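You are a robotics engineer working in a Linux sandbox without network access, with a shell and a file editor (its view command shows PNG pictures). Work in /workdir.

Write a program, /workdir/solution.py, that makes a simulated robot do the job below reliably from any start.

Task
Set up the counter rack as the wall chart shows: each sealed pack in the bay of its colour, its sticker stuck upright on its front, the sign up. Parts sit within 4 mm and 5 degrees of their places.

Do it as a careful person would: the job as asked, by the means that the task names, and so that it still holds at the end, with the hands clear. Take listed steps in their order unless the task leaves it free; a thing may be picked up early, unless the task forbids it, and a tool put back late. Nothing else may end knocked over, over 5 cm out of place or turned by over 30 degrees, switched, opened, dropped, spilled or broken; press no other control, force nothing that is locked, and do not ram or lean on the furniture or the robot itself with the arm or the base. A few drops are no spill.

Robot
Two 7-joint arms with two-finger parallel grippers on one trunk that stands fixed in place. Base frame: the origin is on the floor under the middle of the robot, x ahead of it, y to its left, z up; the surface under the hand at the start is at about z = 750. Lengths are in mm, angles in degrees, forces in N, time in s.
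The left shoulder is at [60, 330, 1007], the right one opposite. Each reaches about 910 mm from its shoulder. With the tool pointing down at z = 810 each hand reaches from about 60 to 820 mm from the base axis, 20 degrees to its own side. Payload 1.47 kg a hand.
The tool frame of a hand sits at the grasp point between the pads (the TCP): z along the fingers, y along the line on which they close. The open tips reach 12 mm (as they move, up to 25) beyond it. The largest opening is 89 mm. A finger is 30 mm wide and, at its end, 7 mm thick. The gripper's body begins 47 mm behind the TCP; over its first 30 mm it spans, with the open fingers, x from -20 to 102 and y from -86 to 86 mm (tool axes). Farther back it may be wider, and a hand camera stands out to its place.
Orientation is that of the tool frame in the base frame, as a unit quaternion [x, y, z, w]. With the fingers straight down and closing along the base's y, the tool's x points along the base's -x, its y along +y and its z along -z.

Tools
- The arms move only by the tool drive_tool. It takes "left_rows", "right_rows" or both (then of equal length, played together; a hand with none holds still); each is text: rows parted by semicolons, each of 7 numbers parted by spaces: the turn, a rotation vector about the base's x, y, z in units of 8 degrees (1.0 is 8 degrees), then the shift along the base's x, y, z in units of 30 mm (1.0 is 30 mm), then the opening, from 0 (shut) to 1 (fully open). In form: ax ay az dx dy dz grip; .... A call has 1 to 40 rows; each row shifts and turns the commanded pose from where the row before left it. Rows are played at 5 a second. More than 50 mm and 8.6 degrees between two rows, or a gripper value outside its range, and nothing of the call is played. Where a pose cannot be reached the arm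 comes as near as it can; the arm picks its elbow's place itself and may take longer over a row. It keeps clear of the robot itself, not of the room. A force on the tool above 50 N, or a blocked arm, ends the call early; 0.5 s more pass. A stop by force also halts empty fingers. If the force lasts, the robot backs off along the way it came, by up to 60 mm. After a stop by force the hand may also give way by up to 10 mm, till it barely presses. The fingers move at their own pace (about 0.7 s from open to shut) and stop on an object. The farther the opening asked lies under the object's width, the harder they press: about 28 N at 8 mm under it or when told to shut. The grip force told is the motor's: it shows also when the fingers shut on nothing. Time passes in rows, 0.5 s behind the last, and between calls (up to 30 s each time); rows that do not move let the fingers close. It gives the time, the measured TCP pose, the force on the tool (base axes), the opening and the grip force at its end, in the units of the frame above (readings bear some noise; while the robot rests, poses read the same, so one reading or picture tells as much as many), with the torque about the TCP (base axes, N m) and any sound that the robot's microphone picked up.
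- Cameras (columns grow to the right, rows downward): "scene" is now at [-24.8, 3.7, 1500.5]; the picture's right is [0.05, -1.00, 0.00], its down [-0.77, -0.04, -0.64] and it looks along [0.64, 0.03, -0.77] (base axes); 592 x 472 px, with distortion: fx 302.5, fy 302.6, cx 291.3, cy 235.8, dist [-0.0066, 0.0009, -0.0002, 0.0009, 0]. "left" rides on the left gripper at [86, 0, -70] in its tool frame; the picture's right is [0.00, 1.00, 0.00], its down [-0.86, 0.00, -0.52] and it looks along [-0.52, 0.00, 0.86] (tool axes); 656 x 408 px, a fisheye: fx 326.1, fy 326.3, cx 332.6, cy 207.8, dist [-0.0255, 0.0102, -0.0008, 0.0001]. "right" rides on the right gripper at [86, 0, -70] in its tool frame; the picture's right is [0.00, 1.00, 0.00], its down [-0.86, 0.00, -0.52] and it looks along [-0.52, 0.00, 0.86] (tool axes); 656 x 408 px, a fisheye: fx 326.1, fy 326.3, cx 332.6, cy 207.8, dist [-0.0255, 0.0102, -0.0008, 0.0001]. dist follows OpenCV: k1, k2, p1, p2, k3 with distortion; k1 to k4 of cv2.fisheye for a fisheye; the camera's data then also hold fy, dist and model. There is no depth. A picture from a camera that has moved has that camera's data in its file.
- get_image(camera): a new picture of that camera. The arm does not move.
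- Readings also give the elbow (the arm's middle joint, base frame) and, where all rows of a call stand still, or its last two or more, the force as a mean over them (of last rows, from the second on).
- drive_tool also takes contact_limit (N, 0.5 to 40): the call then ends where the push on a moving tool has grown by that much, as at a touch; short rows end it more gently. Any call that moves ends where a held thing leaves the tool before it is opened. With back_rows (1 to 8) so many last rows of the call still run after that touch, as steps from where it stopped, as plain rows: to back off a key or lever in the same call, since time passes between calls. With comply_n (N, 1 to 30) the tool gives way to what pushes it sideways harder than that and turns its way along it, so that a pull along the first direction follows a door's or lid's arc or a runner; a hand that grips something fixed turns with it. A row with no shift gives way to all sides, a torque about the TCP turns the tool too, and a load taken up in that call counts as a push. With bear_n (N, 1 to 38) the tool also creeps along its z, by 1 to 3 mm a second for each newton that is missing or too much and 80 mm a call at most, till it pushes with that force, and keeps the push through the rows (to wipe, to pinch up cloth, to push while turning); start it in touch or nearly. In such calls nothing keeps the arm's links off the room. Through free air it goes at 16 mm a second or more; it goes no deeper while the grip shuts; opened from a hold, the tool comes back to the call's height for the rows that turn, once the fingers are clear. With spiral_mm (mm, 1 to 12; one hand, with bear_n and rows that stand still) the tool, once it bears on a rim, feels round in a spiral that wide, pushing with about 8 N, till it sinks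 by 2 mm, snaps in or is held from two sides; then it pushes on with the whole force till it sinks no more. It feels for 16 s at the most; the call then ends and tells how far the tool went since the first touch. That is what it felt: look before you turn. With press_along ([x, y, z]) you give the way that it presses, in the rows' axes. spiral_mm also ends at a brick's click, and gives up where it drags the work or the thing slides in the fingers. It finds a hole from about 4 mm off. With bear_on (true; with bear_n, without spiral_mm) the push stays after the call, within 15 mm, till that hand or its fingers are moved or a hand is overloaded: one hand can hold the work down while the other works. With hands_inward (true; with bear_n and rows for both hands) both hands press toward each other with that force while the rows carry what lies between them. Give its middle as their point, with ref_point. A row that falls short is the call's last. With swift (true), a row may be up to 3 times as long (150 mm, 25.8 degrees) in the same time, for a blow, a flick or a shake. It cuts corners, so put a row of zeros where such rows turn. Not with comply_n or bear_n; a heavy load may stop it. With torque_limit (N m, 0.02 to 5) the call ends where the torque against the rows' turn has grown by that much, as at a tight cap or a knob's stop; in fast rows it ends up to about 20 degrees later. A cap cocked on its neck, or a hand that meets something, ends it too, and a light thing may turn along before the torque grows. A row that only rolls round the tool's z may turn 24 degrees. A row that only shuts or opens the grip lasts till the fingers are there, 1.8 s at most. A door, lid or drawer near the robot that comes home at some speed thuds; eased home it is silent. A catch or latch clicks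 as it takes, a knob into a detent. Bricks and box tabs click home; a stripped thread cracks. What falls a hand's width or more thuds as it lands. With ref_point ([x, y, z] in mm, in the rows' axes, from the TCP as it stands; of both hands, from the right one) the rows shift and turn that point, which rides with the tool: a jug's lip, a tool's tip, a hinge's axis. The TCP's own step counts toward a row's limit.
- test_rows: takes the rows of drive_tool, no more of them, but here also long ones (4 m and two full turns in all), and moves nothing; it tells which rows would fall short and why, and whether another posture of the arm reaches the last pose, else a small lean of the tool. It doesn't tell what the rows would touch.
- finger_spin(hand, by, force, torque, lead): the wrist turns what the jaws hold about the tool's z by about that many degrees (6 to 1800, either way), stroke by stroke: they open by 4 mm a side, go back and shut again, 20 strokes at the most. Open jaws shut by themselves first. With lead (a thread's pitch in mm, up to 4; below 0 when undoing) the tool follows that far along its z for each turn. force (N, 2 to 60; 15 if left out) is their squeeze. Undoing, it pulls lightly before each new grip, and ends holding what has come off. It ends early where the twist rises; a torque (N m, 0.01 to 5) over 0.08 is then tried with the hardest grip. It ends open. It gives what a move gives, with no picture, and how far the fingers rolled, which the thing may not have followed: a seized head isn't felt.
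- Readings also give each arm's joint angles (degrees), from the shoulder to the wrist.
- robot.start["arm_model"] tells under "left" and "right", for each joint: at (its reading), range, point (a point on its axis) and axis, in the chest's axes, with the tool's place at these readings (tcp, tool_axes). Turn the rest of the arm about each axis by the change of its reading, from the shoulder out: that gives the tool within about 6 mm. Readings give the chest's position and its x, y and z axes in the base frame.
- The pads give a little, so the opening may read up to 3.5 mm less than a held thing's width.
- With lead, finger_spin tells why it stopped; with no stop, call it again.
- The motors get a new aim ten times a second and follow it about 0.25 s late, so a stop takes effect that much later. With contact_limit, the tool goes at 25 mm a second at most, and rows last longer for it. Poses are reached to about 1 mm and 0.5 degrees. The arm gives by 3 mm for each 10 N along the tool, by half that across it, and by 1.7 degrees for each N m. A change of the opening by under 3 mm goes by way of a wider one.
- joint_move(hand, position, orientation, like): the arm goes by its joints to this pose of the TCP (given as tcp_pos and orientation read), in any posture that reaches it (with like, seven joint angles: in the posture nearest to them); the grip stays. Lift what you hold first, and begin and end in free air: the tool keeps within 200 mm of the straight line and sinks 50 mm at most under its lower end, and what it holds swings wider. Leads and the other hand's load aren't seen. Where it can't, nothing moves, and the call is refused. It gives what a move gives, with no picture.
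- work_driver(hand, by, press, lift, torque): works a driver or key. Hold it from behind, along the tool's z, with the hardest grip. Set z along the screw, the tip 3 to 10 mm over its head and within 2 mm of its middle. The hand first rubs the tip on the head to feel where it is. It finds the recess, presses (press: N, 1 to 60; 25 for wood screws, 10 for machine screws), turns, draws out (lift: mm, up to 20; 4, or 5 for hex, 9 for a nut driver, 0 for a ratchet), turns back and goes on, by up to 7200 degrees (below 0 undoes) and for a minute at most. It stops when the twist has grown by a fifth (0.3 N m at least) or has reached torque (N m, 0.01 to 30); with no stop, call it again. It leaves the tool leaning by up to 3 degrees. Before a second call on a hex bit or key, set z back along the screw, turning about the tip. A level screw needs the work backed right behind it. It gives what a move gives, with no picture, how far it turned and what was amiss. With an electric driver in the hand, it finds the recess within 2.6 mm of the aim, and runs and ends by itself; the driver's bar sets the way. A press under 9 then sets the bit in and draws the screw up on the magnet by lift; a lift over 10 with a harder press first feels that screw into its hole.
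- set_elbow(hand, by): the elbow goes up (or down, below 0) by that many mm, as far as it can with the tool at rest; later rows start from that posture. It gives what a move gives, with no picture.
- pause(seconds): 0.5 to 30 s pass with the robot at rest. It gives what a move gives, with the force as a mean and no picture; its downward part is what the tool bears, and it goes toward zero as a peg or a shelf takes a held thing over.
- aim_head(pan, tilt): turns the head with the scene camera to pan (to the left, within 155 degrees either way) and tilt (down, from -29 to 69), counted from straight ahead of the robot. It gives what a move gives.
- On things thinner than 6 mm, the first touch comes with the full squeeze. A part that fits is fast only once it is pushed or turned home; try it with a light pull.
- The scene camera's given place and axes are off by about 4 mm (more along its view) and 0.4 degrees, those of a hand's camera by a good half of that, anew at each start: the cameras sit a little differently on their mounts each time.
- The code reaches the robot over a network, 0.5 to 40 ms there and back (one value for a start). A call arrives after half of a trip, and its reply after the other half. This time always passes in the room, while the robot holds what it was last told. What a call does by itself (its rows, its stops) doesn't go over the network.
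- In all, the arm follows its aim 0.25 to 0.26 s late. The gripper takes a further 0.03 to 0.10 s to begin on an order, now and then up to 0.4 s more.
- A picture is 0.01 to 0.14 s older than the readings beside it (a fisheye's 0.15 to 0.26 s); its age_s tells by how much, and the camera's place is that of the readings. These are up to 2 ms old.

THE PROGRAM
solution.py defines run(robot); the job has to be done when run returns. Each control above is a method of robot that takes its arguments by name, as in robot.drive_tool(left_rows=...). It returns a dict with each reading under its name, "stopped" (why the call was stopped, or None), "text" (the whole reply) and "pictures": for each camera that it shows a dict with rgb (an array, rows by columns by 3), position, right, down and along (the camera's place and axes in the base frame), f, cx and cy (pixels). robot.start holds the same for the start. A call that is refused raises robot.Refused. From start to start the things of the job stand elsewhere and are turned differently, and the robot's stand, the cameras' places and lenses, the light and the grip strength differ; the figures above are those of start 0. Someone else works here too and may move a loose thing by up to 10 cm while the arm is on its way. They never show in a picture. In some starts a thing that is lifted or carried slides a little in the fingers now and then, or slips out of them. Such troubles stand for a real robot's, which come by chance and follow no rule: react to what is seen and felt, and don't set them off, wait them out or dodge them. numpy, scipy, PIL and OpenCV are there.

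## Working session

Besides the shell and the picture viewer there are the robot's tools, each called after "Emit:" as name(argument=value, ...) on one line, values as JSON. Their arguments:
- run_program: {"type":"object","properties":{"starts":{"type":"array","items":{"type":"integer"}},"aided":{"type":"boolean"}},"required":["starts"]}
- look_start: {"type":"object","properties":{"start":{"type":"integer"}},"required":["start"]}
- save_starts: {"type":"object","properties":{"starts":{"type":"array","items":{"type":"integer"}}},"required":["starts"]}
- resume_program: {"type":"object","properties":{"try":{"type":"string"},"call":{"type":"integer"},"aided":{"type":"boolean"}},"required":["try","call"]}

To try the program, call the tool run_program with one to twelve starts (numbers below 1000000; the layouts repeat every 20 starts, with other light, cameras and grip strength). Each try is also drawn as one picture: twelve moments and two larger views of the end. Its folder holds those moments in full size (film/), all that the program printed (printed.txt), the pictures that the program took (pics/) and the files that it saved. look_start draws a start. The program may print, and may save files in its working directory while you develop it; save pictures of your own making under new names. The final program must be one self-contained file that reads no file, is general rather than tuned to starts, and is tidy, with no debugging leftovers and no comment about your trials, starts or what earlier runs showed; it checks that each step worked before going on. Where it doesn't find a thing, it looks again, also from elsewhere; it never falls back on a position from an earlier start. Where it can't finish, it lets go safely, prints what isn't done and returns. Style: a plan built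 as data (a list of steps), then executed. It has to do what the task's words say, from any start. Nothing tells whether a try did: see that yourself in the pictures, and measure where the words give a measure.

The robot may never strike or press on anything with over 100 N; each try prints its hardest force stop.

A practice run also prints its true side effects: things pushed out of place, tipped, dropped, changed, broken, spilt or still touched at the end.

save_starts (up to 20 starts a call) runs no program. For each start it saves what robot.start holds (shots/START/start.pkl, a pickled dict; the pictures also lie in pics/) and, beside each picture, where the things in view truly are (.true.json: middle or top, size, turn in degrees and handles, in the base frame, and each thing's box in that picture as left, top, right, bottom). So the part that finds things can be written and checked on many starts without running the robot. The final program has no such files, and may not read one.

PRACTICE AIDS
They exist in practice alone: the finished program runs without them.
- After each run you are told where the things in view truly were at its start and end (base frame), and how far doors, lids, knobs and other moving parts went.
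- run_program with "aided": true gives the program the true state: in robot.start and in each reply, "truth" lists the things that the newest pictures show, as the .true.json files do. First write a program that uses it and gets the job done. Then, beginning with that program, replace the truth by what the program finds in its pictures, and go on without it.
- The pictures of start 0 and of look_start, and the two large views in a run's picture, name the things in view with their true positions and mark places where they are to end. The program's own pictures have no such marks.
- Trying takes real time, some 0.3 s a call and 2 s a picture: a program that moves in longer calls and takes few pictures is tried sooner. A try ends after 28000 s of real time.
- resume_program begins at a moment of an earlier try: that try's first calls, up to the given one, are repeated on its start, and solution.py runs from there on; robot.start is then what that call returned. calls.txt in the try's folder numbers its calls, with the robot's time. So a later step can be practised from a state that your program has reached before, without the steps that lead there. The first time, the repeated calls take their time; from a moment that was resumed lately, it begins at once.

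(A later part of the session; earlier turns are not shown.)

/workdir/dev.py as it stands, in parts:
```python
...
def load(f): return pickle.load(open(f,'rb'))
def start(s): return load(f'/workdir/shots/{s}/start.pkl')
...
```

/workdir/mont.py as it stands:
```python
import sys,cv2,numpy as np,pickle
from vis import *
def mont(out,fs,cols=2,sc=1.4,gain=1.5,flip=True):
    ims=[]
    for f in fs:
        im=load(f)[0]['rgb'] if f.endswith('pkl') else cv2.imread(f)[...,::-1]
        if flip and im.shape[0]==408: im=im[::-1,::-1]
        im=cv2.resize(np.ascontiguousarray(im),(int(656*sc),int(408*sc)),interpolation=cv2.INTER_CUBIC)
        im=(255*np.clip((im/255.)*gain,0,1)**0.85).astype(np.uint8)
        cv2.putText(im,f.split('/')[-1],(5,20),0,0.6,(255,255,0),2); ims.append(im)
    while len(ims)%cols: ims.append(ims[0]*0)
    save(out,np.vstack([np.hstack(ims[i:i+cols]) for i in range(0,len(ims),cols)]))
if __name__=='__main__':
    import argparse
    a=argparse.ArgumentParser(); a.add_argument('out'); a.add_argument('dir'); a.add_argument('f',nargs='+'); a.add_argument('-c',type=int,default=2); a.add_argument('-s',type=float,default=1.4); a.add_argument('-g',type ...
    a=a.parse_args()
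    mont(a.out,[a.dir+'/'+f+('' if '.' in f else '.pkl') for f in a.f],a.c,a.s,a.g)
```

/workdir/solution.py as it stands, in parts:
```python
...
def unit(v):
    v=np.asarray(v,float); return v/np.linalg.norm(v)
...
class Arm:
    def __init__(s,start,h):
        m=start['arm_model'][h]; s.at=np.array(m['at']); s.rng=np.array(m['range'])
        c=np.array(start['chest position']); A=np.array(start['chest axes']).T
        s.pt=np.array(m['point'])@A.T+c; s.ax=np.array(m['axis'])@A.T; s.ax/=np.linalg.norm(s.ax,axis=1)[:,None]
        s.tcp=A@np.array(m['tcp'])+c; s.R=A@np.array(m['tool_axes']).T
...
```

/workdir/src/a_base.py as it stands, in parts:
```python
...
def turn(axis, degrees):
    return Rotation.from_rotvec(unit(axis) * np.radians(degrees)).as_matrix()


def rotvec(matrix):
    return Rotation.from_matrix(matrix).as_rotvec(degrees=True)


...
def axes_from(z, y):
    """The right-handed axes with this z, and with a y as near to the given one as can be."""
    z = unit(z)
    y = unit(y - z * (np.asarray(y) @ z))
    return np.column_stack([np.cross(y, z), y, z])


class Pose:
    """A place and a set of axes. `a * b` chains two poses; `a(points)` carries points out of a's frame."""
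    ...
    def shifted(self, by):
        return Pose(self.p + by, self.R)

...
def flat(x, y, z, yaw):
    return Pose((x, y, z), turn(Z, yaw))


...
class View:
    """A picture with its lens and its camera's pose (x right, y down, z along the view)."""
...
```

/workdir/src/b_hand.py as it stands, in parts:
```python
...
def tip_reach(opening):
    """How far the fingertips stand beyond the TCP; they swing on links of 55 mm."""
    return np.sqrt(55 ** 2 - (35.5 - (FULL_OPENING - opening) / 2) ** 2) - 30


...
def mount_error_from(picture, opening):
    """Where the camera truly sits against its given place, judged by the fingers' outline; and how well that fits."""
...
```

View /workdir/tmp/a.png

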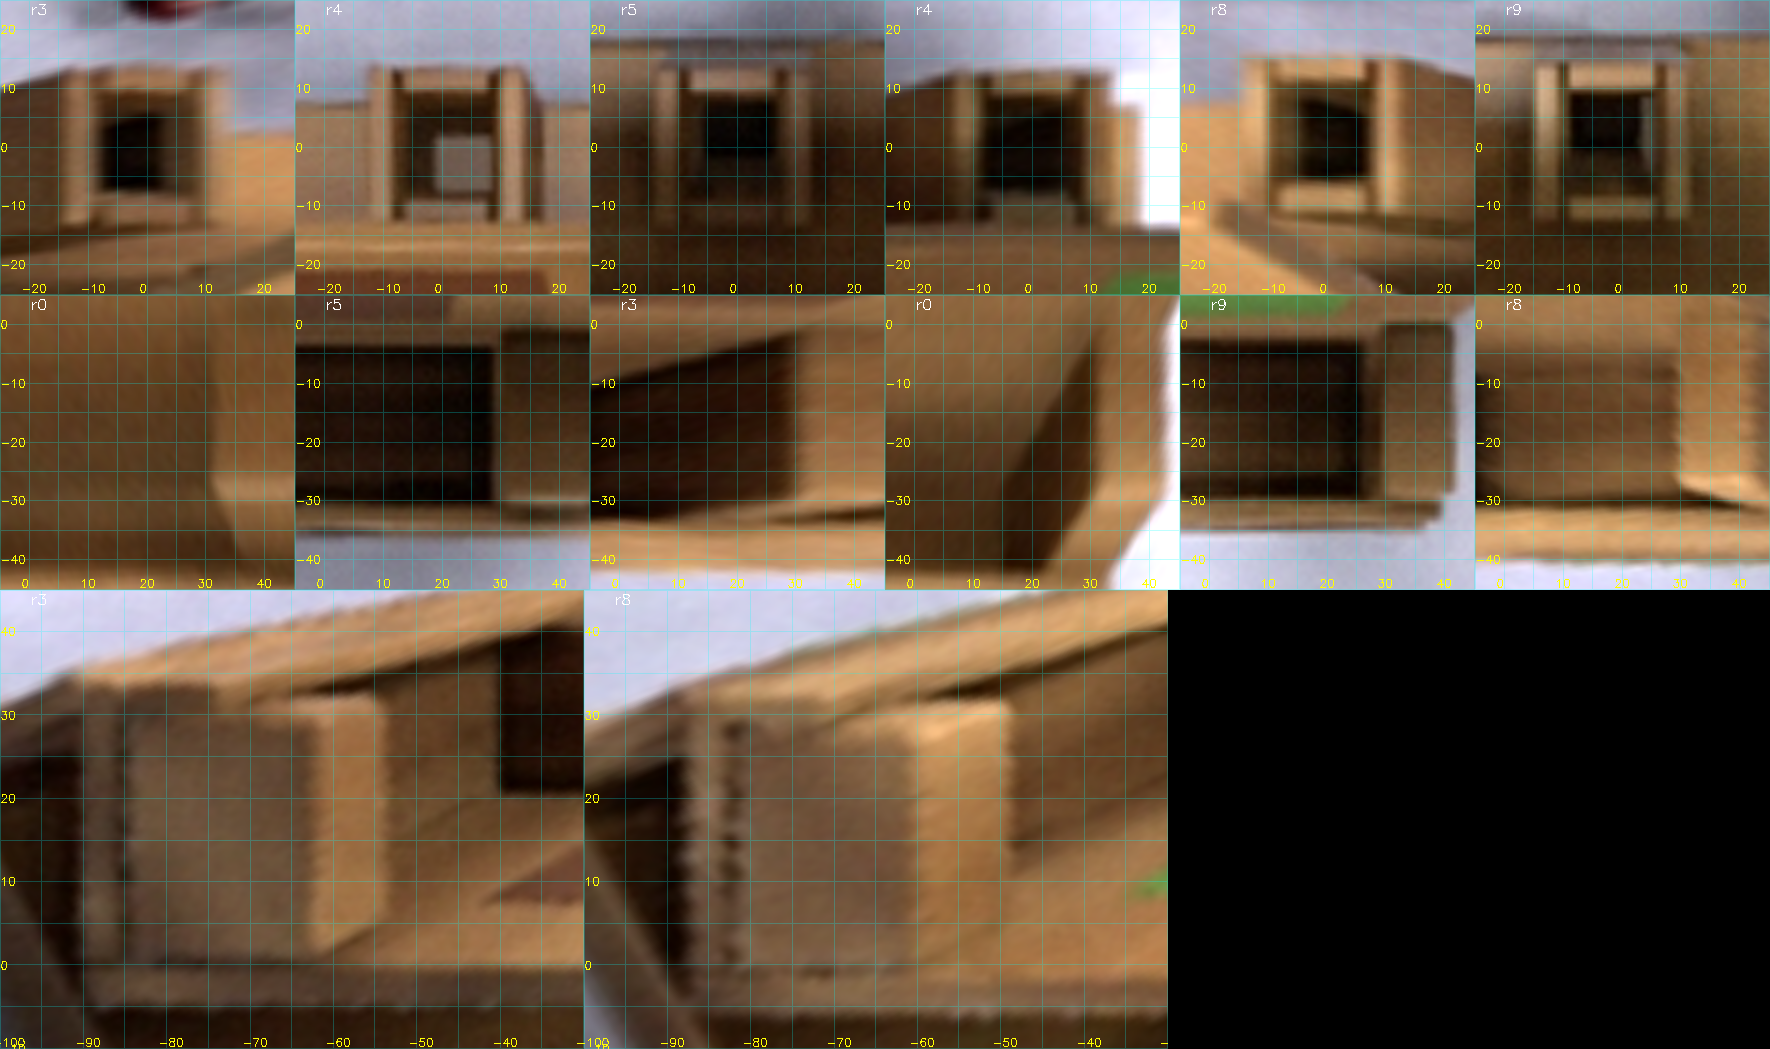

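```bash
cd /workdir; cat > src/c_control.py <<'E'

# ---------------------------------------------------------------- moving the arms

class Trouble(Exception):
    """A step can't go on as planned."""


class Kinematics:
    def __init__(self, start, side):
        model = start["arm_model"][side]
        chest = Pose(start["chest position"], np.transpose(start["chest axes"]))
        self.home, self.limits = np.array(model["at"]), np.array(model["range"])
        self.points = chest(model["point"])
        self.axes = np.array([unit(chest.R @ axis) for axis in model["axis"]])
        self.tool = chest * Pose(model["tcp"], np.transpose(model["tool_axes"]))

    def forward(self, joints):
        """The tool's pose and its Jacobian (shifts in units of 300 mm)."""
        turns = Rotation.from_rotvec(self.axes * (joints - self.home)[:, None], degrees=True).as_matrix()
        R, p, points, axes = np.eye(3), np.zeros(3), [], []
        for step, point, axis in zip(turns, self.points, self.axes):
            points.append(R @ point + p)
            axes.append(R @ axis)
            R, p = R @ step, points[-1] - R @ step @ point
        tool = Pose(p, R) * self.tool
        return tool, np.vstack([np.cross(axes, tool.p - np.array(points)).T / 300, np.transpose(axes)])

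    def inverse(self, goal, joints):
        """The joint angles near the given ones that reach the goal, or None."""
        for _ in range(30):
            tool, jacobian = self.forward(joints)
            miss = np.r_[(goal.p - tool.p) / 300, np.radians(rotvec(goal.R @ tool.R.T))]
            if np.linalg.norm(miss) < 0.002:
                return joints
            step = np.degrees(jacobian.T @ np.linalg.solve(jacobian @ jacobian.T + 1e-3 * np.eye(6), miss))
            joints = np.clip(joints + step * min(1, 30 / abs(step).max()), self.limits[:, 0] + 2, self.limits[:, 1] - 2)
        return None

    def strain(self, joints):
        """Grows near the joints' limits, with a stretched arm and with a low elbow."""
        room = np.minimum(joints - self.limits[:, 0], self.limits[:, 1] - joints)
        return (np.sum(np.maximum(0, 25 - room) ** 2) + max(0, 60 - joints[3]) ** 2 / 2
                + max(0, abs(joints[1]) - 55) ** 2 / 2 + max(0, 20 - abs(joints[5])) ** 2 / 2) / 10 + abs(joints[2]) / 15

    def posture(self, path, now=None):
        """The easiest joint angles for path[0] from which the rest of the path can be followed, and their cost."""
        to_goal = path[0].p - self.points[0]
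        bearing = np.degrees(np.arctan2(to_goal[1], to_goal[0])) * np.sign(self.axes[0][2])
        best = None, np.inf
        for swivel in (0, 50, -50):
            for roll in (-110, 0, 110):
                first = joints = self.inverse(path[0], np.array([bearing + swivel, -10, -0.8 * swivel, 110, 0, 70, roll]))
                cost = 0
                for goal in path:
                    joints = None if joints is None else self.inverse(goal, joints)
                    cost = np.inf if joints is None else max(cost, self.strain(joints))
                if now is not None and cost < np.inf:
                    cost += abs(first - now).max() / 25
                if cost < best[1]:
                    best = first, cost
        return best


class Hand:
    def __init__(self, robot, side, readings):
        self.robot, self.side, self.readings = robot, side, readings
        self.arm = Kinematics(robot.start, side)
        self.aim, self.opening = self.pose, FULL_OPENING
        self.mount_error = Pose()

    def _read(self, name):
        return np.array(self.readings[f"{self.side}_{name}"], float)

    pose = property(lambda self: Pose(self._read("tcp_pos"), Rotation.from_quat(self._read("orientation")).as_matrix()))
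    joints = property(lambda self: self._read("joint angles"))
    force = property(lambda self: self._read("wrist_force"))
    width = property(lambda self: float(self._read("grip_width")))

    def _note(self, reply, goal):
        self.readings.update(reply)
        distance, angle = self.pose.gap(goal)
        on_course = not reply["stopped"] and distance < 6 and angle < 3
        self.aim = goal if on_course else self.pose
        return on_course

    def _rows(self, goals, step, swing):
        rows, last = [], self.aim
        for goal in goals:
            shift, spin = goal.p - last.p, rotvec(goal.R @ last.R.T)
            count = int(max(1, np.ceil(np.linalg.norm(shift) / step), np.ceil(np.linalg.norm(spin) / swing)))
            rows += [([*(spin / count / 8), *(shift / count / 30)], Pose(last.p + shift * k, Rotation.from_rotvec(
                spin * k, degrees=True).as_matrix() @ last.R)) for k in np.arange(1, count + 1) / count]
            last = goal
        return rows

    def drive(self, *goals, step=25.0, swing=6.0, rest=1, **options):
        """Goes straight from goal to goal, `step` mm a row at most. Tells whether it arrived."""
        rows = self._rows(goals, step, swing)
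        rows += [([0] * 6, goals[-1] if goals else self.aim)] * rest
        grip = self.opening / FULL_OPENING
        for first in range(0, len(rows), 40):
            batch = rows[first:first + 40]
            text = ";".join(" ".join(f"{v:.5f}" for v in (*row, grip)) for row, _ in batch)
            if not self._note(self.robot.drive_tool(**{f"{self.side}_rows": text}, **options), batch[-1][1]):
                return False
        return True

    def move(self, *goals, **options):
        if not self.drive(*goals, **options):
            raise Trouble(f"the {self.side} hand didn't arrive ({self.readings['stopped'] or 'out of reach'})")

    def settle(self, goal, within=0.4):
        """Takes out what is left between the hand and a goal that is near."""
        for _ in range(3):
            distance, angle = self.pose.gap(goal)
            if distance < within and angle < 0.35:
                break
            self.move(Pose(self.aim.p + goal.p - self.pose.p, goal.R @ self.pose.R.T @ self.aim.R), rest=2)

    def grip(self, opening):
        self.opening = float(np.clip(opening, 0, FULL_OPENING))
        self.drive(rest=3)

    def travel(self, *path):
        """Goes through free air to path[0], in a posture from which the rest of the path can be driven."""
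        joints, _ = self.arm.posture(path, self.joints)
        if joints is None:
            raise Trouble(f"out of the {self.side} arm's reach")
        goal = path[0]
        try:
            reply = self.robot.joint_move(hand=self.side, position=goal.p.tolist(), like=joints.tolist(),
                                          orientation=Rotation.from_matrix(goal.R).as_quat().tolist())
        except self.robot.Refused as refusal:
            raise Trouble(f"the {self.side} arm can't go there ({refusal})")
        if not self._note(reply, goal):
            raise Trouble(f"the {self.side} hand didn't arrive ({reply['stopped']})")

    def picture(self):
        self.readings.update(self.robot.pause(seconds=0.5))
        return self.robot.get_image(camera=self.side)["pictures"][self.side]

    def look(self):
        return View(self.picture(), self.mount_error)

E
cat > devtail.py <<'E'

import pickle
np.set_printoptions(suppress=True,precision=1,linewidth=200)
ARM=%s
class Spy:
    def __init__(s,r):
        s.r=r; s.start=dict(r.start); s.Refused=r.Refused; s.truth={}; s.n=0; s.last=dict(r.start); s.verbose=True; s.tag=''
        s.resumed='arm_model' not in s.start or s.start.get('clock',1)>0
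        if 'arm_model' not in s.start: s.start.update(ARM)
        s.upd(r.start)
    def upd(s,rep):
        T={}
        for t in rep.get('truth') or []: T.setdefault(t['name'],[]).append(t)
        s.truth.update(T); s.last.update(rep)
    def __getattr__(s,name):
        def f(**k):
            rep=getattr(s.r,name)(**k); s.n+=1; s.upd(rep)
            if name=='get_image':
                c=k['camera']; pickle.dump((rep['pictures'][c],rep.get('truth'),{a:b for a,b in s.last.items() if a!='pictures'}),open('%%03d%%s.pkl'%%(s.n,s.tag),'wb')); s.tag=''
            elif name not in('pause','test_rows','aim_head') and s.verbose:
                h=k.get('hand') or ('left' if 'left_rows' in k else 'right')
                snd=[l for l in rep['text'].split('\n') if 'sound' in l or 'heard' in l]
                print('  #%%d'%%s.n,name[:5],h[0],rep[h+'_tcp_pos'],'F',rep[h+'_wrist_force'],'T',rep[h+'_torque'],'w',rep[h+'_grip_width'],rep[h+'_grip_force'],rep['stopped'] or '',*snd, np.round(rep[h+'_joint angles']).astype(int) if name=='joint_move' else '')
            return rep
        return f
    def T(s,name,i=0):
        t=s.truth[name][i]; return flat(*t['centre'],t['yaw'])
    def show(s,*names):
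        for n in names:
            for t in s.truth.get(n,[]): print('   TRUE',n,t['centre'],t['size'],t['yaw'],t['tilt'],t['foot_top_z'])
def snap(h,tag=''):
    h.robot.tag='_'+tag; return h.look()
NAMES={'tart':'tart','pillow':'pillow biscuit','berry':'berry biscuit','matcha':'matcha biscuit'}
E
./py - <<'E'
import pickle
st=pickle.load(open('shots/2/start.pkl','rb'))
s=open('devtail.py').read()%repr({k:st[k] for k in ('arm_model','chest position','chest axes')})
open('devtail.py','w').write(s)
E
cat > mk.sh <<'E'
#!/bin/bash
cd /workdir
if [ -z "$1" ]; then cat src/[a-z]_*.py > solution.py; else cat src/[a-z]_*.py devtail.py "$@" > solution.py; fi
python3 -m py_compile solution.py
E
cat > x_common.py <<'E'
DOWN=axes_from(-Z,Y)
SLOPE=Pose((0,21.7,92),turn(X,60))
BAYS={'tart':-120,'pillow':-40,'berry':40,'matcha':120}
def setup(robot):
    r=Spy(robot); rd=dict(r.start); L,R=Hand(r,'left',rd),Hand(r,'right',rd)
    for h in (L,R):
        if not r.resumed: h.mount_error=mount_error_from(r.start['pictures'][h.side],h.width)[0]
        else: h.opening=h.width if h.width>1 else 0
    if 'counter rack' not in r.truth: r.get_image(camera='scene')
    rack=r.T('counter rack').shifted(-46*Z)
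    return r,L,R,rack
def park(h): h.travel(Pose((330,560*(1 if h.side=='left' else -1),1080),DOWN))
def pack_grasp(tilt=30,s0=-8,h=10):
    z=np.array([0,-np.sin(np.radians(tilt)),-np.cos(np.radians(tilt))])
    return Pose(np.array([0,s0,h-13])-tip_reach(55)*z,axes_from(z,-X))
def do_pack(r,L,rack,k):
    name='sealed %s pack'%NAMES[k]; P=r.T(name); G=pack_grasp(); g=P*G
    print('==',k,G.x)
    L.opening=66
    L.travel(g.shifted(150*Z),g); L.move(g*Pose(-50*Z)); snap(L,k+'a'); r.show(name)
    g=r.T(name)*G
    L.move(g*Pose(-50*Z)); L.settle(g*Pose(-50*Z))
    L.move(g,step=8,contact_limit=5); L.grip(48); L.move(g.shifted(170*Z))
    snap(L,k+'b'); r.show(name)
    place=lambda up,out:rack*SLOPE*Pose((BAYS[k],-26+up,13+out))*G
    L.travel(place(120,60),place(0,0)); L.move(place(30,10)); L.move(place(26,1.7)); L.settle(place(26,1.7)); snap(L,k+'c'); r.show(name)
    L.drive(place(-3,1.7),step=4,contact_limit=3)
    print('in slope',((rack*SLOPE).inverse()*L.pose*G.inverse()).p)
    L.grip(64); L.move(L.aim*Pose(-60*Z),step=12); snap(L,k+'d'); r.show(name,'counter rack')
    print('true in slope',(rack*SLOPE).inverse()(r.T(name).p))
    L.move(L.aim.shifted(100*Z))
E
cat > x1.py <<'E'
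def run(robot):
    r,L,R,rack=setup(robot)
    park(R)
    for k in ['pillow','berry','tart','matcha']:
        try: do_pack(r,L,rack,k)
        except Trouble as e: print('TROUBLE',e); snap(L,'err'); return
    park(L)
E
./mk.sh x_common.py x1.py
```

```text
(no output)
```

Emit:
run_program(starts=[2], aided=true)

```text
start 2: the program ran to its end; ended at 144 s after 91 calls; force stops 0; side effects: none; picture: runs/006_start2/film.png
truly, at the start (base frame, mm): counter rack middle [576.0, 125.0, 796.0], turned -88.0 degrees; sealed tart pack middle [516.0, 441.0, 763.0], turned -179.0 degrees; tart sticker middle [563.0, -195.0, 805.0], turned -97.0 degrees; sealed pillow biscuit pack middle [454.0, 294.0, 763.0], turned -180.0 degrees; pillow biscuit sticker middle [551.0, -294.0, 805.0], turned -97.0 degrees; sealed berry biscuit pack middle [424.0, 449.0, 763.0], turned 171.0 degrees; berry biscuit sticker middle [569.0, -145.0, 805.0], turned -97.0 degrees; sealed matcha biscuit pack middle [598.0, 403.0, 763.0], turned 178.0 degrees; matcha biscuit sticker middle [557.0, -244.0, 805.0], turned -97.0 degrees; sign post middle [385.0, 109.0, 757.0], turned -142.0 degrees; sign post middle [476.0, 121.0, 757.0], turned -134.0 degrees; shop sign middle [423.0, -123.0, 776.0], turned -104.0 degrees; sticker stand middle [560.0, -220.0, 780.0], turned -97.0 degrees; mix label middle [685.0, -130.0, 750.0], turned -78.0 degrees; tart label middle [735.0, -115.0, 750.0], turned -98.0 degrees; tongs middle [700.0, 75.0, 765.0], turned -84.0 degrees
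truly, at the end (base frame, mm): counter rack middle [576.0, 125.0, 796.0], turned -88.0 degrees; sealed tart pack middle [567.0, 245.0, 824.0], turned -88.0 degrees; tart sticker middle [563.0, -195.0, 805.0], turned -97.0 degrees; sealed pillow biscuit pack middle [570.0, 165.0, 824.0], turned -88.0 degrees; pillow biscuit sticker middle [551.0, -294.0, 805.0], turned -97.0 degrees; sealed berry biscuit pack middle [573.0, 85.0, 824.0], turned -88.0 degrees; berry biscuit sticker middle [569.0, -145.0, 805.0], turned -97.0 degrees; sealed matcha biscuit pack middle [598.0, 403.0, 763.0], turned 178.0 degrees; matcha biscuit sticker middle [557.0, -244.0, 805.0], turned -97.0 degrees; sign post middle [385.0, 109.0, 757.0], turned -142.0 degrees; sign post middle [476.0, 121.0, 757.0], turned -134.0 degrees; shop sign middle [423.0, -123.0, 776.0], turned -104.0 degrees; weighing bowl middle [722.0, 421.0, 784.0], turned -90.0 degrees; chocolate tart middle [881.0, 337.0, 756.0], turned -87.0 degrees; chocolate tart middle [887.0, 297.0, 756.0], turned -57.0 degrees; pillow biscuit middle [808.0, 173.0, 759.0], turned -1.0 degrees
 56.1 27.5  [  -6   -8   16  137  -11   22 -158]
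  #68 drive l [563.7, 244.5, 865.5] F [0.4, 0.8, 0.1] T [0.0, 0.02, 0.01] w 56.1 27.2  
  #69 drive l [568.3, 245.2, 858.9] F [-0.8, 0.0, 0.5] T [-0.04, 0.06, 0.01] w 56.1 27.1  
  #70 drive l [568.3, 244.9, 860.0] F [0.5, 0.1, -0.1] T [0.02, 0.0, 0.01] w 56.1 27.1  
  #71 drive l [568.3, 244.8, 859.9] F [1.1, 0.6, -1.8] T [-0.02, -0.02, 0.02] w 56.1 27.5  
  #72 drive l [568.5, 244.7, 860.0] F [0.5, 1.1, -1.0] T [-0.03, 0.01, 0.01] w 56.1 27.6  
   TRUE sealed tart pack [581.0, 245.0, 848.0] [56.0, 114.0, 26.0] -88.0 60 [792.0, 904.0]
  #75 drive l [561.9, 244.0, 847.9] F [-2.3, 0.1, -0.6] T [0.02, 0.08, 0.03] w 56.1 27.4 stopped in row 6 (left hand): the force on the tool changed by as much as was asked; the commanded pose now lies on the row's line, as far along as the tool got 
in slope [-119.3  -13.6   14.5]
  #76 drive l [563.0, 244.0, 847.8] F [-0.4, 0.5, -0.5] T [-0.01, 0.01, 0.02] w 63.8 0.1  
  #77 drive l [532.8, 242.8, 898.7] F [0.0, 0.6, 0.0] T [0.01, -0.01, 0.01] w 63.8 0.1  
   TRUE sealed tart pack [567.0, 245.0, 824.0] [56.0, 114.0, 26.0] -88.0 60 [768.0, 880.0]
   TRUE counter rack [576.0, 125.0, 796.0] [328.0, 118.0, 92.0] -88.0 0 [750.0, 842.0]
true in slope [-120.2  -28.8   14. ]
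  #80 drive l [532.9, 243.3, 996.7] F [0.2, 0.2, 1.5] T [-0.01, 0.0, -0.02] w 63.8 0.1  
== matcha [ 0.  -0.9  0.5]
  #81 joint l [598.0, 400.0, 928.7] F [-0.3, -0.6, -0.2] T [0.01, 0.0, 0.03] w 63.8 0.0  [  0  16   4 106 -36  63 110]
  #82 drive l [597.1, 374.1, 821.3] F [-0.4, 0.1, -0.6] T [0.01, 0.0, -0.02] w 66.1 0.1  
   TRUE sealed matcha biscuit pack [598.0, 403.0, 763.0] [56.0, 114.0, 26.0] 178.0 0 [750.0, 776.0]
  #85 drive l [597.3, 374.0, 821.4] F [0.1, -0.1, 0.4] T [0.03, -0.02, 0.02] w 66.1 0.0  
  #86 drive l [597.1, 375.9, 822.3] F [-0.1, 0.8, -0.3] T [0.0, 0.0, 0.01] w 66.1 0.0  
  #87 drive l [595.8, 374.4, 822.3] F [-0.2, 0.1, 0.2] T [0.0, -0.04, 0.02] w 66.1 0.1  
  #88 drive l [597.0, 376.0, 822.3] F [0.0, -0.3, 0.6] T [-0.03, -0.01, -0.01] w 66.1 0.0  
  #89 drive l [598.7, 395.7, 788.5] F [-0.3, 0.5, 0.5] T [0.0, 0.02, 0.02] w 66.1 0.0 stopped in row 7 (left hand): the force on the tool changed by as much as was asked; the commanded pose now lies on the row's line, as far along as the tool got 
TROUBLE the left hand didn't arrive (stopped in row 7 (left hand): the force on the tool changed by as much as was asked; the commanded pose now lies on the row's line, as far along as the tool got)
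```

```bash
cd /workdir; sed -i "s/rep\['stopped'\] or ''/(rep['stopped'] or '')[:60]/" devtail.py; head -48 runs/006_start2/printed.txt | cut -c1-140; ls runs/006_start2; cd runs/006_start2; f=$(ls *.pkl | grep -E "berry|err|matchaa"); cd ../..; ./py mont.py tmp/a.png runs/006_start2 $f -c 3 -s 0.9
```

```text
  #1 joint r [329.9, -559.8, 1080.2] F [0.0, 0.1, 0.6] T [0.0, -0.01, 0.0] w 88.9 0.1  [-42 -24   1 122   1  82 139]
== pillow [ 0.  -0.9  0.5]
  #2 joint l [454.0, 291.1, 928.6] F [-0.5, 0.3, 0.6] T [0.03, 0.02, -0.03] w 88.9 0.1  [ 14  -4   6 130 -30  68 125]
  #3 drive l [453.8, 266.5, 821.3] F [0.6, 0.3, 0.8] T [0.0, 0.0, 0.03] w 66.2 0.0  
   TRUE sealed pillow biscuit pack [454.0, 294.0, 763.0] [56.0, 114.0, 26.0] -180.0 0 [750.0, 776.0]
  #6 drive l [453.7, 266.7, 821.5] F [-0.2, 0.7, 0.0] T [0.01, 0.01, 0.0] w 66.2 0.1  
  #7 drive l [453.5, 266.6, 822.5] F [-0.8, 0.3, -0.4] T [-0.02, 0.01, -0.04] w 66.2 0.1  
  #8 drive l [454.1, 265.6, 822.5] F [0.0, -0.2, 0.5] T [0.01, -0.02, 0.01] w 66.2 0.0  
  #9 drive l [455.4, 266.0, 822.6] F [0.8, 0.5, -0.8] T [0.02, -0.03, -0.03] w 66.2 0.0  
  #10 drive l [454.5, 291.9, 779.0] F [-0.8, 0.2, 0.1] T [0.01, 0.0, 0.04] w 66.2 0.0  
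  #11 drive l [454.4, 290.9, 779.0] F [-0.1, -0.6, 0.3] T [0.01, -0.03, -0.03] w 56.0 27.3  
  #12 drive l [454.2, 291.9, 947.6] F [-0.5, 0.6, -0.4] T [0.0, 0.0, 0.03] w 56.0 27.9  
   TRUE sealed pillow biscuit pack [454.0, 295.0, 931.0] [56.0, 114.0, 26.0] 180.0 0 [918.0, 944.0]
  #15 joint l [567.8, 164.8, 970.5] F [0.4, 0.4, -0.4] T [0.0, 0.02, 0.03] w 56.0 27.4  [ -17   -4   37  131  -20   26 -142]
  #16 drive l [567.0, 166.4, 867.9] F [-0.2, -0.7, -0.5] T [0.0, 0.0, -0.02] w 56.0 27.8  
  #17 drive l [572.4, 166.5, 860.1] F [-0.1, 0.2, -1.0] T [-0.04, -0.02, 0.02] w 56.0 27.4  
  #18 drive l [570.7, 163.5, 859.9] F [-0.3, 0.8, -0.3] T [0.01, -0.06, 0.03] w 56.0 27.5  
  #19 drive l [571.2, 165.1, 858.8] F [-0.1, 0.5, -0.1] T [0.0, 0.01, -0.01] w 56.0 27.5  
  #20 drive l [571.6, 165.2, 860.1] F [0.3, 0.7, -0.1] T [-0.01, 0.0, 0.03] w 56.0 27.3  
   TRUE sealed pillow biscuit pack [584.0, 166.0, 849.0] [56.0, 114.0, 26.0] -88.0 60 [793.0, 905.0]
  #23 drive l [556.2, 164.6, 835.4] F [-0.3, 0.2, 0.1] T [-0.01, 0.01, -0.04] w 56.0 27.6  
in slope [-40.3 -28.7  15.6]
  #24 drive l [556.2, 164.6, 835.4] F [-0.1, -0.2, -0.4] T [-0.01, 0.0, 0.02] w 64.0 0.0  
  #25 drive l [525.4, 164.7, 888.3] F [0.2, -0.1, -0.5] T [0.02, 0.01, 0.0] w 64.0 0.0  
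   TRUE sealed pillow biscuit pack [570.0, 165.0, 824.0] [56.0, 114.0, 26.0] -88.0 60 [768.0, 880.0]
   TRUE counter rack [576.0, 125.0, 796.0] [328.0, 118.0, 92.0] -88.0 0 [750.0, 842.0]
true in slope [-40.2 -28.7  13.8]
  #28 drive l [526.7, 163.2, 987.7] F [1.0, 0.1, -0.3] T [0.0, 0.02, -0.04] w 64.0 0.1  
== berry [ 0.  -0.9  0.5]
  #29 joint l [423.7, 446.1, 928.6] F [-0.1, 0.0, -0.4] T [-0.01, 0.02, 0.02] w 64.0 0.0  [  4 -18  -8 146 -41  53 103]
  #30 drive l [421.2, 420.4, 822.9] F [-0.3, 0.0, 0.5] T [0.01, -0.01, -0.01] w 66.0 0.0  
   TRUE sealed berry biscuit pack [424.0, 449.0, 763.0] [56.0, 114.0, 26.0] 171.0 0 [750.0, 776.0]
  #33 drive l [421.2, 420.4, 823.1] F [0.0, 0.9, -0.1] T [0.02, 0.0, 0.0] w 66.0 0.1  
  #34 drive l [419.8, 421.5, 821.6] F [0.6, 0.5, -0.2] T [0.02, 0.0, 0.02] w 66.0 0.1  
  #35 drive l [418.8, 421.5, 821.7] F [-0.2, 0.6, 0.3] T [0.02, 0.0, 0.01] w 66.0 0.1  
  #36 drive l [419.5, 422.3, 821.8] F [0.2, 0.2, -0.7] T [0.01, -0.03, -0.03] w 66.0 0.1  
  #37 drive l [423.6, 446.7, 779.1] F [0.1, -0.1, 0.1] T [0.01, -0.01, 0.05] w 66.0 0.1  
  #38 drive l [423.6, 446.7, 779.2] F [0.5, 0.4, -0.6] T [-0.02, 0.0, 0.0] w 56.2 26.7  
  #39 drive l [424.0, 446.5, 949.6] F [-0.5, -0.4, -0.1] T [-0.04, 0.03, 0.01] w 56.2 27.6  
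   TRUE sealed berry biscuit pack [424.0, 449.0, 933.0] [56.0, 114.0, 26.0] 171.0 0 [920.0, 946.0]
  #42 joint l [570.8, 84.9, 969.9] F [-0.3, 0.3, 0.1] T [-0.06, -0.02, -0.05] w 56.2 27.2  [  27    4    2  122  -30   32 -127]
  #43 drive l [568.9, 84.7, 865.6] F [1.0, 0.8, 0.8] T [-0.03, -0.03, -0.01] w 56.2 27.9  
  #44 drive l [574.3, 85.0, 859.1] F [0.2, 1.1, -0.8] T [0.0, 0.0, 0.03] w 56.2 27.4  
  #45 drive l [574.3, 84.8, 859.7] F [0.6, 0.4, -1.0] T [0.02, 0.0, -0.02] w 56.2 27.4  
   TRUE sealed berry biscuit pack [587.0, 85.0, 850.0] [56.0, 114.0, 26.0] -88.0 60 [794.0, 906.0]
  #48 drive l [559.7, 84.5, 835.2] F [0.1, 0.2, -0.6] T [-0.02, 0.0, -0.03] w 56.2 27.6  
in slope [ 40.  -28.5  14.9]
  #49 drive l [558.8, 84.1, 835.3] F [0.3, 0.4, -0.2] T [-0.01, -0.01, 0.03] w 64.0 0.0  
005_pillowa.pkl
014_pillowb.pkl
022_pillowc.pkl
027_pillowd.pkl
032_berrya.pkl
041_berryb.pkl
047_berryc.pkl
052_berryd.pkl
057_tarta.pkl
066_tartb.pkl
074_tartc.pkl
079_tartd.pkl
084_matchaa.pkl
091_err.pkl
calls.txt
film
film.png
pics
printed.txt
solution.py
```

View /workdir/tmp/a.png

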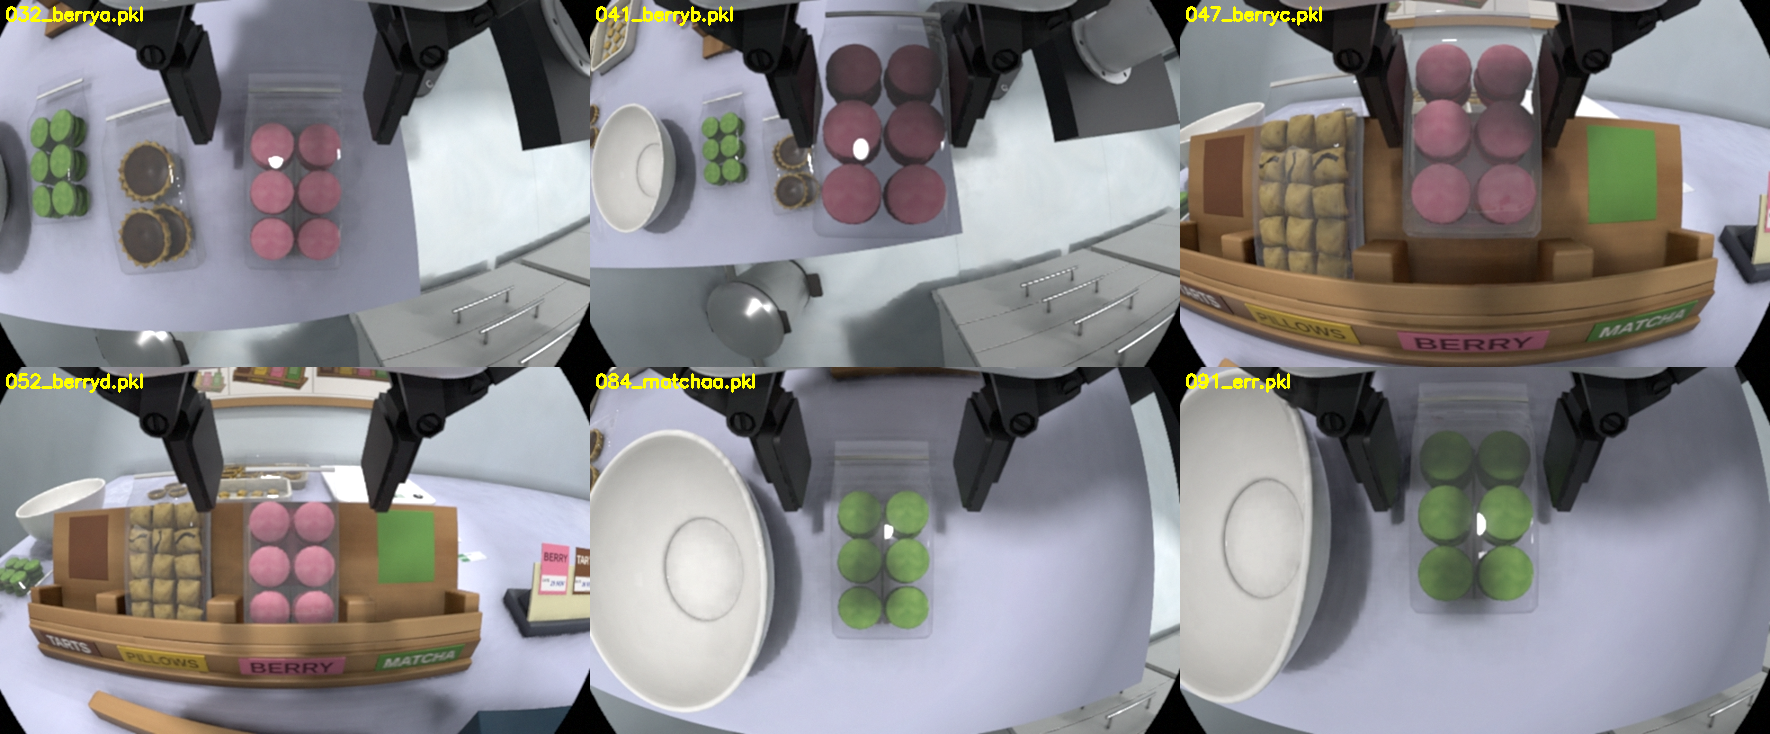

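View /workdir/runs/006_start2/film.png

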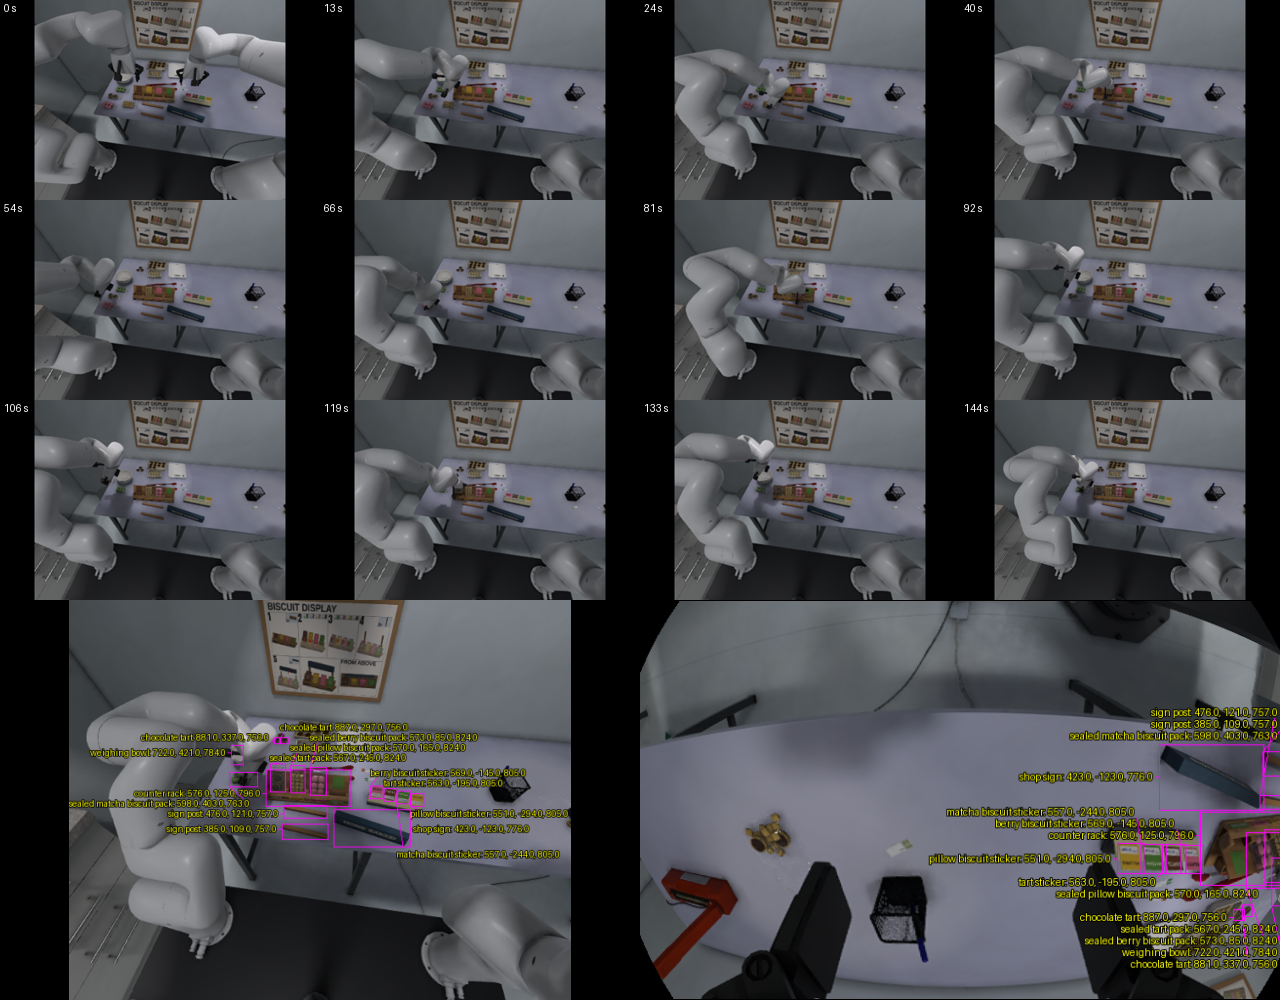

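```bash
cd /workdir; sed -i 's/SLOPE=Pose((0,21.7,92)/SLOPE=Pose((0,21.1,92.5)/' x_common.py; cat >> x_common.py <<'E'
def cam_pose(target,dist,along,right):
    a=unit(along); R=axes_from(a,np.cross(a,right))
    return Pose(np.asarray(target)-a*dist,R)*MOUNT.inverse()
def sticker_pose(r,k): return r.T(NAMES[k]+' sticker')*Pose(R=turn(X,60))
def pinch(lean=0,deep=11,side=1):
    z=turn(X,lean)@-Y
    return Pose(np.array([0,22-deep,0])-tip_reach(0)*z,axes_from(z,side*-Z))
E
cat > x2.py <<'E'
def run(robot):
    r,L,R,rack=setup(robot)
    park(L)
    k='berry'; name=NAMES[k]+' sticker'
    r.get_image(camera='scene')
    S=sticker_pose(r,k); G=pinch(10); g=S*G; print(g.R)
    L.travel(cam_pose(S.p+[0,0,10],200,[0.75,-0.7,-0.6],[0.7,0.7,0]))
    R.opening=20
    R.travel(g*Pose(-100*Z),g); R.move(g*Pose(-30*Z))
    for i in range(4): R.drive(rest=2); print(R.pose.p-R.aim.p)
    R.move(g,step=6); R.drive(rest=3); snap(R,'a'); snap(L,'a')
    R.grip(0); r.show(name)
    for i,(dy,dz) in enumerate([(0,5),(-2,10),(-3,16),(-5,24),(-5,32),(10,50)]):
        R.move(g.shifted(S.y*dy+S.z*dz),step=2,rest=3); snap(R,'b%d'%i); 
        if i%2: snap(L,'b%d'%i)
        r.show(name,'sticker stand')
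E
./mk.sh x_common.py x2.py
```

```text
(no output)
```

Emit:
resume_program(try="006_start2", call=80, aided=true)

```text
start 2: the program ran to its end; ended at 177 s after 40 calls; force stops 0; side effects: show berry label is still touched; picture: runs/007_start2/film.png
truly, at the start (base frame, mm): counter rack middle [576.0, 125.0, 796.0], turned -88.0 degrees; sealed tart pack middle [516.0, 441.0, 763.0], turned -179.0 degrees; tart sticker middle [563.0, -195.0, 805.0], turned -97.0 degrees; sealed pillow biscuit pack middle [454.0, 294.0, 763.0], turned -180.0 degrees; pillow biscuit sticker middle [551.0, -294.0, 805.0], turned -97.0 degrees; sealed berry biscuit pack middle [424.0, 449.0, 763.0], turned 171.0 degrees; berry biscuit sticker middle [569.0, -145.0, 805.0], turned -97.0 degrees; sealed matcha biscuit pack middle [598.0, 403.0, 763.0], turned 178.0 degrees; matcha biscuit sticker middle [557.0, -244.0, 805.0], turned -97.0 degrees; sign post middle [385.0, 109.0, 757.0], turned -142.0 degrees; sign post middle [476.0, 121.0, 757.0], turned -134.0 degrees; shop sign middle [423.0, -123.0, 776.0], turned -104.0 degrees; sticker stand middle [560.0, -220.0, 780.0], turned -97.0 degrees; mix label middle [685.0, -130.0, 750.0], turned -78.0 degrees; tart label middle [735.0, -115.0, 750.0], turned -98.0 degrees; tongs middle [700.0, 75.0, 765.0], turned -84.0 degrees
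truly, at the end (base frame, mm): counter rack middle [576.0, 125.0, 796.0], turned -88.0 degrees; tart sticker middle [564.0, -195.0, 805.0], turned -97.0 degrees; pillow biscuit sticker middle [551.0, -294.0, 805.0], turned -97.0 degrees; sealed berry biscuit pack middle [573.0, 85.0, 824.0], turned -88.0 degrees; berry biscuit sticker middle [533.0, -140.0, 839.0], turned -97.0 degrees; sealed matcha biscuit pack middle [598.0, 403.0, 763.0], turned 178.0 degrees; matcha biscuit sticker middle [558.0, -244.0, 805.0], turned -97.0 degrees; sign post middle [385.0, 109.0, 757.0], turned -142.0 degrees; sign post middle [476.0, 121.0, 757.0], turned -134.0 degrees; shop sign middle [423.0, -123.0, 776.0], turned -104.0 degrees; sticker stand middle [561.0, -220.0, 780.0], turned -97.0 degrees; mix label middle [685.0, -130.0, 750.0], turned -78.0 degrees; backing paper middle [685.0, -130.0, 750.0], turned -78.0 degrees; tart label middle [735.0, -115.0, 750.0], turned -98.0 degrees; backing paper middle [735.0, -115.0, 750.0], turned -98.0 degrees; tongs middle [700.0, 75.0, 765.0], turned -84.0 degrees
truly, parts that move: kitchen scale tare button slides from 0 (shut) to 2 (open) mm: -0 at the start, -0 to -0 on the way, -0 at the end
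-0.3, -0.4, 0.2] T [0.01, 0.01, 0.02] w 19.6 0.1  
  #6 drive r [592.0, -147.5, 864.8] F [0.6, -0.2, 0.9] T [0.0, 0.01, -0.01] w 19.6 0.1  
[-0.9  0.4 -0.7]
  #7 drive r [592.0, -147.5, 864.7] F [0.6, 0.3, -0.6] T [0.01, -0.01, -0.05] w 19.6 0.0  
[-0.9  0.4 -0.8]
  #8 drive r [592.0, -147.5, 864.7] F [-0.2, 0.4, 0.4] T [-0.03, 0.03, 0.0] w 19.6 0.0  
[-0.9  0.4 -0.8]
  #9 drive r [592.0, -147.5, 864.7] F [-0.3, -0.5, -1.0] T [-0.02, 0.01, -0.02] w 19.6 0.0  
[-0.9  0.4 -0.8]
  #10 drive r [583.8, -145.8, 837.1] F [-0.2, 0.1, 0.4] T [0.01, 0.0, -0.03] w 19.6 0.0  
  #11 drive r [583.9, -145.9, 837.3] F [-0.4, -0.9, -0.1] T [-0.01, 0.0, 0.01] w 19.6 0.0  
  #16 drive r [583.1, -145.9, 837.6] F [-3.0, -0.1, 1.7] T [0.03, 0.09, -0.05] w 0.6 23.8  
   TRUE berry biscuit sticker [569.0, -145.0, 806.0] [40.0, 44.0, 0.0] -97.0 60 [786.0, 825.0]
  #17 drive r [578.6, -145.7, 839.1] F [0.1, -0.8, -0.4] T [-0.04, 0.02, -0.03] w 0.6 23.8  
   TRUE berry biscuit sticker [566.0, -145.0, 806.0] [40.0, 44.0, 0.0] -97.0 72 [785.0, 827.0]
   TRUE sticker stand [561.0, -220.0, 780.0] [204.0, 56.0, 59.0] -97.0 0 [750.0, 809.0]
  #20 drive r [573.2, -145.0, 840.3] F [1.1, -1.4, -0.4] T [0.01, 0.01, 0.01] w 0.6 24.1  
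   TRUE berry biscuit sticker [562.0, -144.0, 807.0] [40.0, 44.0, 0.0] -97.0 70 [787.0, 828.0]
   TRUE sticker stand [561.0, -220.0, 780.0] [204.0, 56.0, 59.0] -97.0 0 [750.0, 809.0]
  #25 drive r [568.1, -145.7, 842.4] F [-0.3, 0.1, 0.1] T [0.04, -0.02, -0.01] w 0.6 23.8  
   TRUE berry biscuit sticker [556.0, -145.0, 809.0] [40.0, 44.0, 0.0] -97.0 70 [789.0, 830.0]
   TRUE sticker stand [561.0, -220.0, 780.0] [204.0, 56.0, 59.0] -97.0 0 [750.0, 809.0]
  #28 drive r [559.2, -143.5, 845.9] F [-0.1, -0.5, 0.5] T [-0.02, -0.01, -0.02] w 0.6 23.1  
   TRUE berry biscuit sticker [547.0, -143.0, 813.0] [40.0, 44.0, 0.0] -97.0 70 [792.0, 834.0]
   TRUE sticker stand [561.0, -220.0, 780.0] [204.0, 56.0, 59.0] -97.0 0 [750.0, 809.0]
  #33 drive r [552.5, -142.7, 848.3] F [0.4, 0.4, -0.1] T [0.0, -0.01, -0.01] w 0.6 24.0  
   TRUE berry biscuit sticker [541.0, -142.0, 815.0] [40.0, 44.0, 0.0] -97.0 70 [795.0, 836.0]
   TRUE sticker stand [561.0, -220.0, 780.0] [204.0, 56.0, 59.0] -97.0 0 [750.0, 809.0]
  #36 drive r [545.1, -140.8, 871.5] F [0.4, 0.7, -0.2] T [-0.06, 0.01, 0.02] w 0.6 23.4  
   TRUE berry biscuit sticker [533.0, -140.0, 839.0] [40.0, 44.0, 0.0] -97.0 70 [818.0, 860.0]
   TRUE sticker stand [561.0, -220.0, 780.0] [204.0, 56.0, 59.0] -97.0 0 [750.0, 809.0]
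```

```bash
cd /workdir; ls runs/007_start2/*.pkl | xargs -n1 basename | tr '\n' ' '; ./py mont.py tmp/a.png runs/007_start2 013_a 019_b0 022_b1 038_b5 015_a 024_b1 032_b3 040_b5 -c 4 -s 0.7
```

```text
002.pkl 013_a.pkl 015_a.pkl 019_b0.pkl 022_b1.pkl 024_b1.pkl 027_b2.pkl 030_b3.pkl 032_b3.pkl 035_b4.pkl 038_b5.pkl 040_b5.pkl 
```

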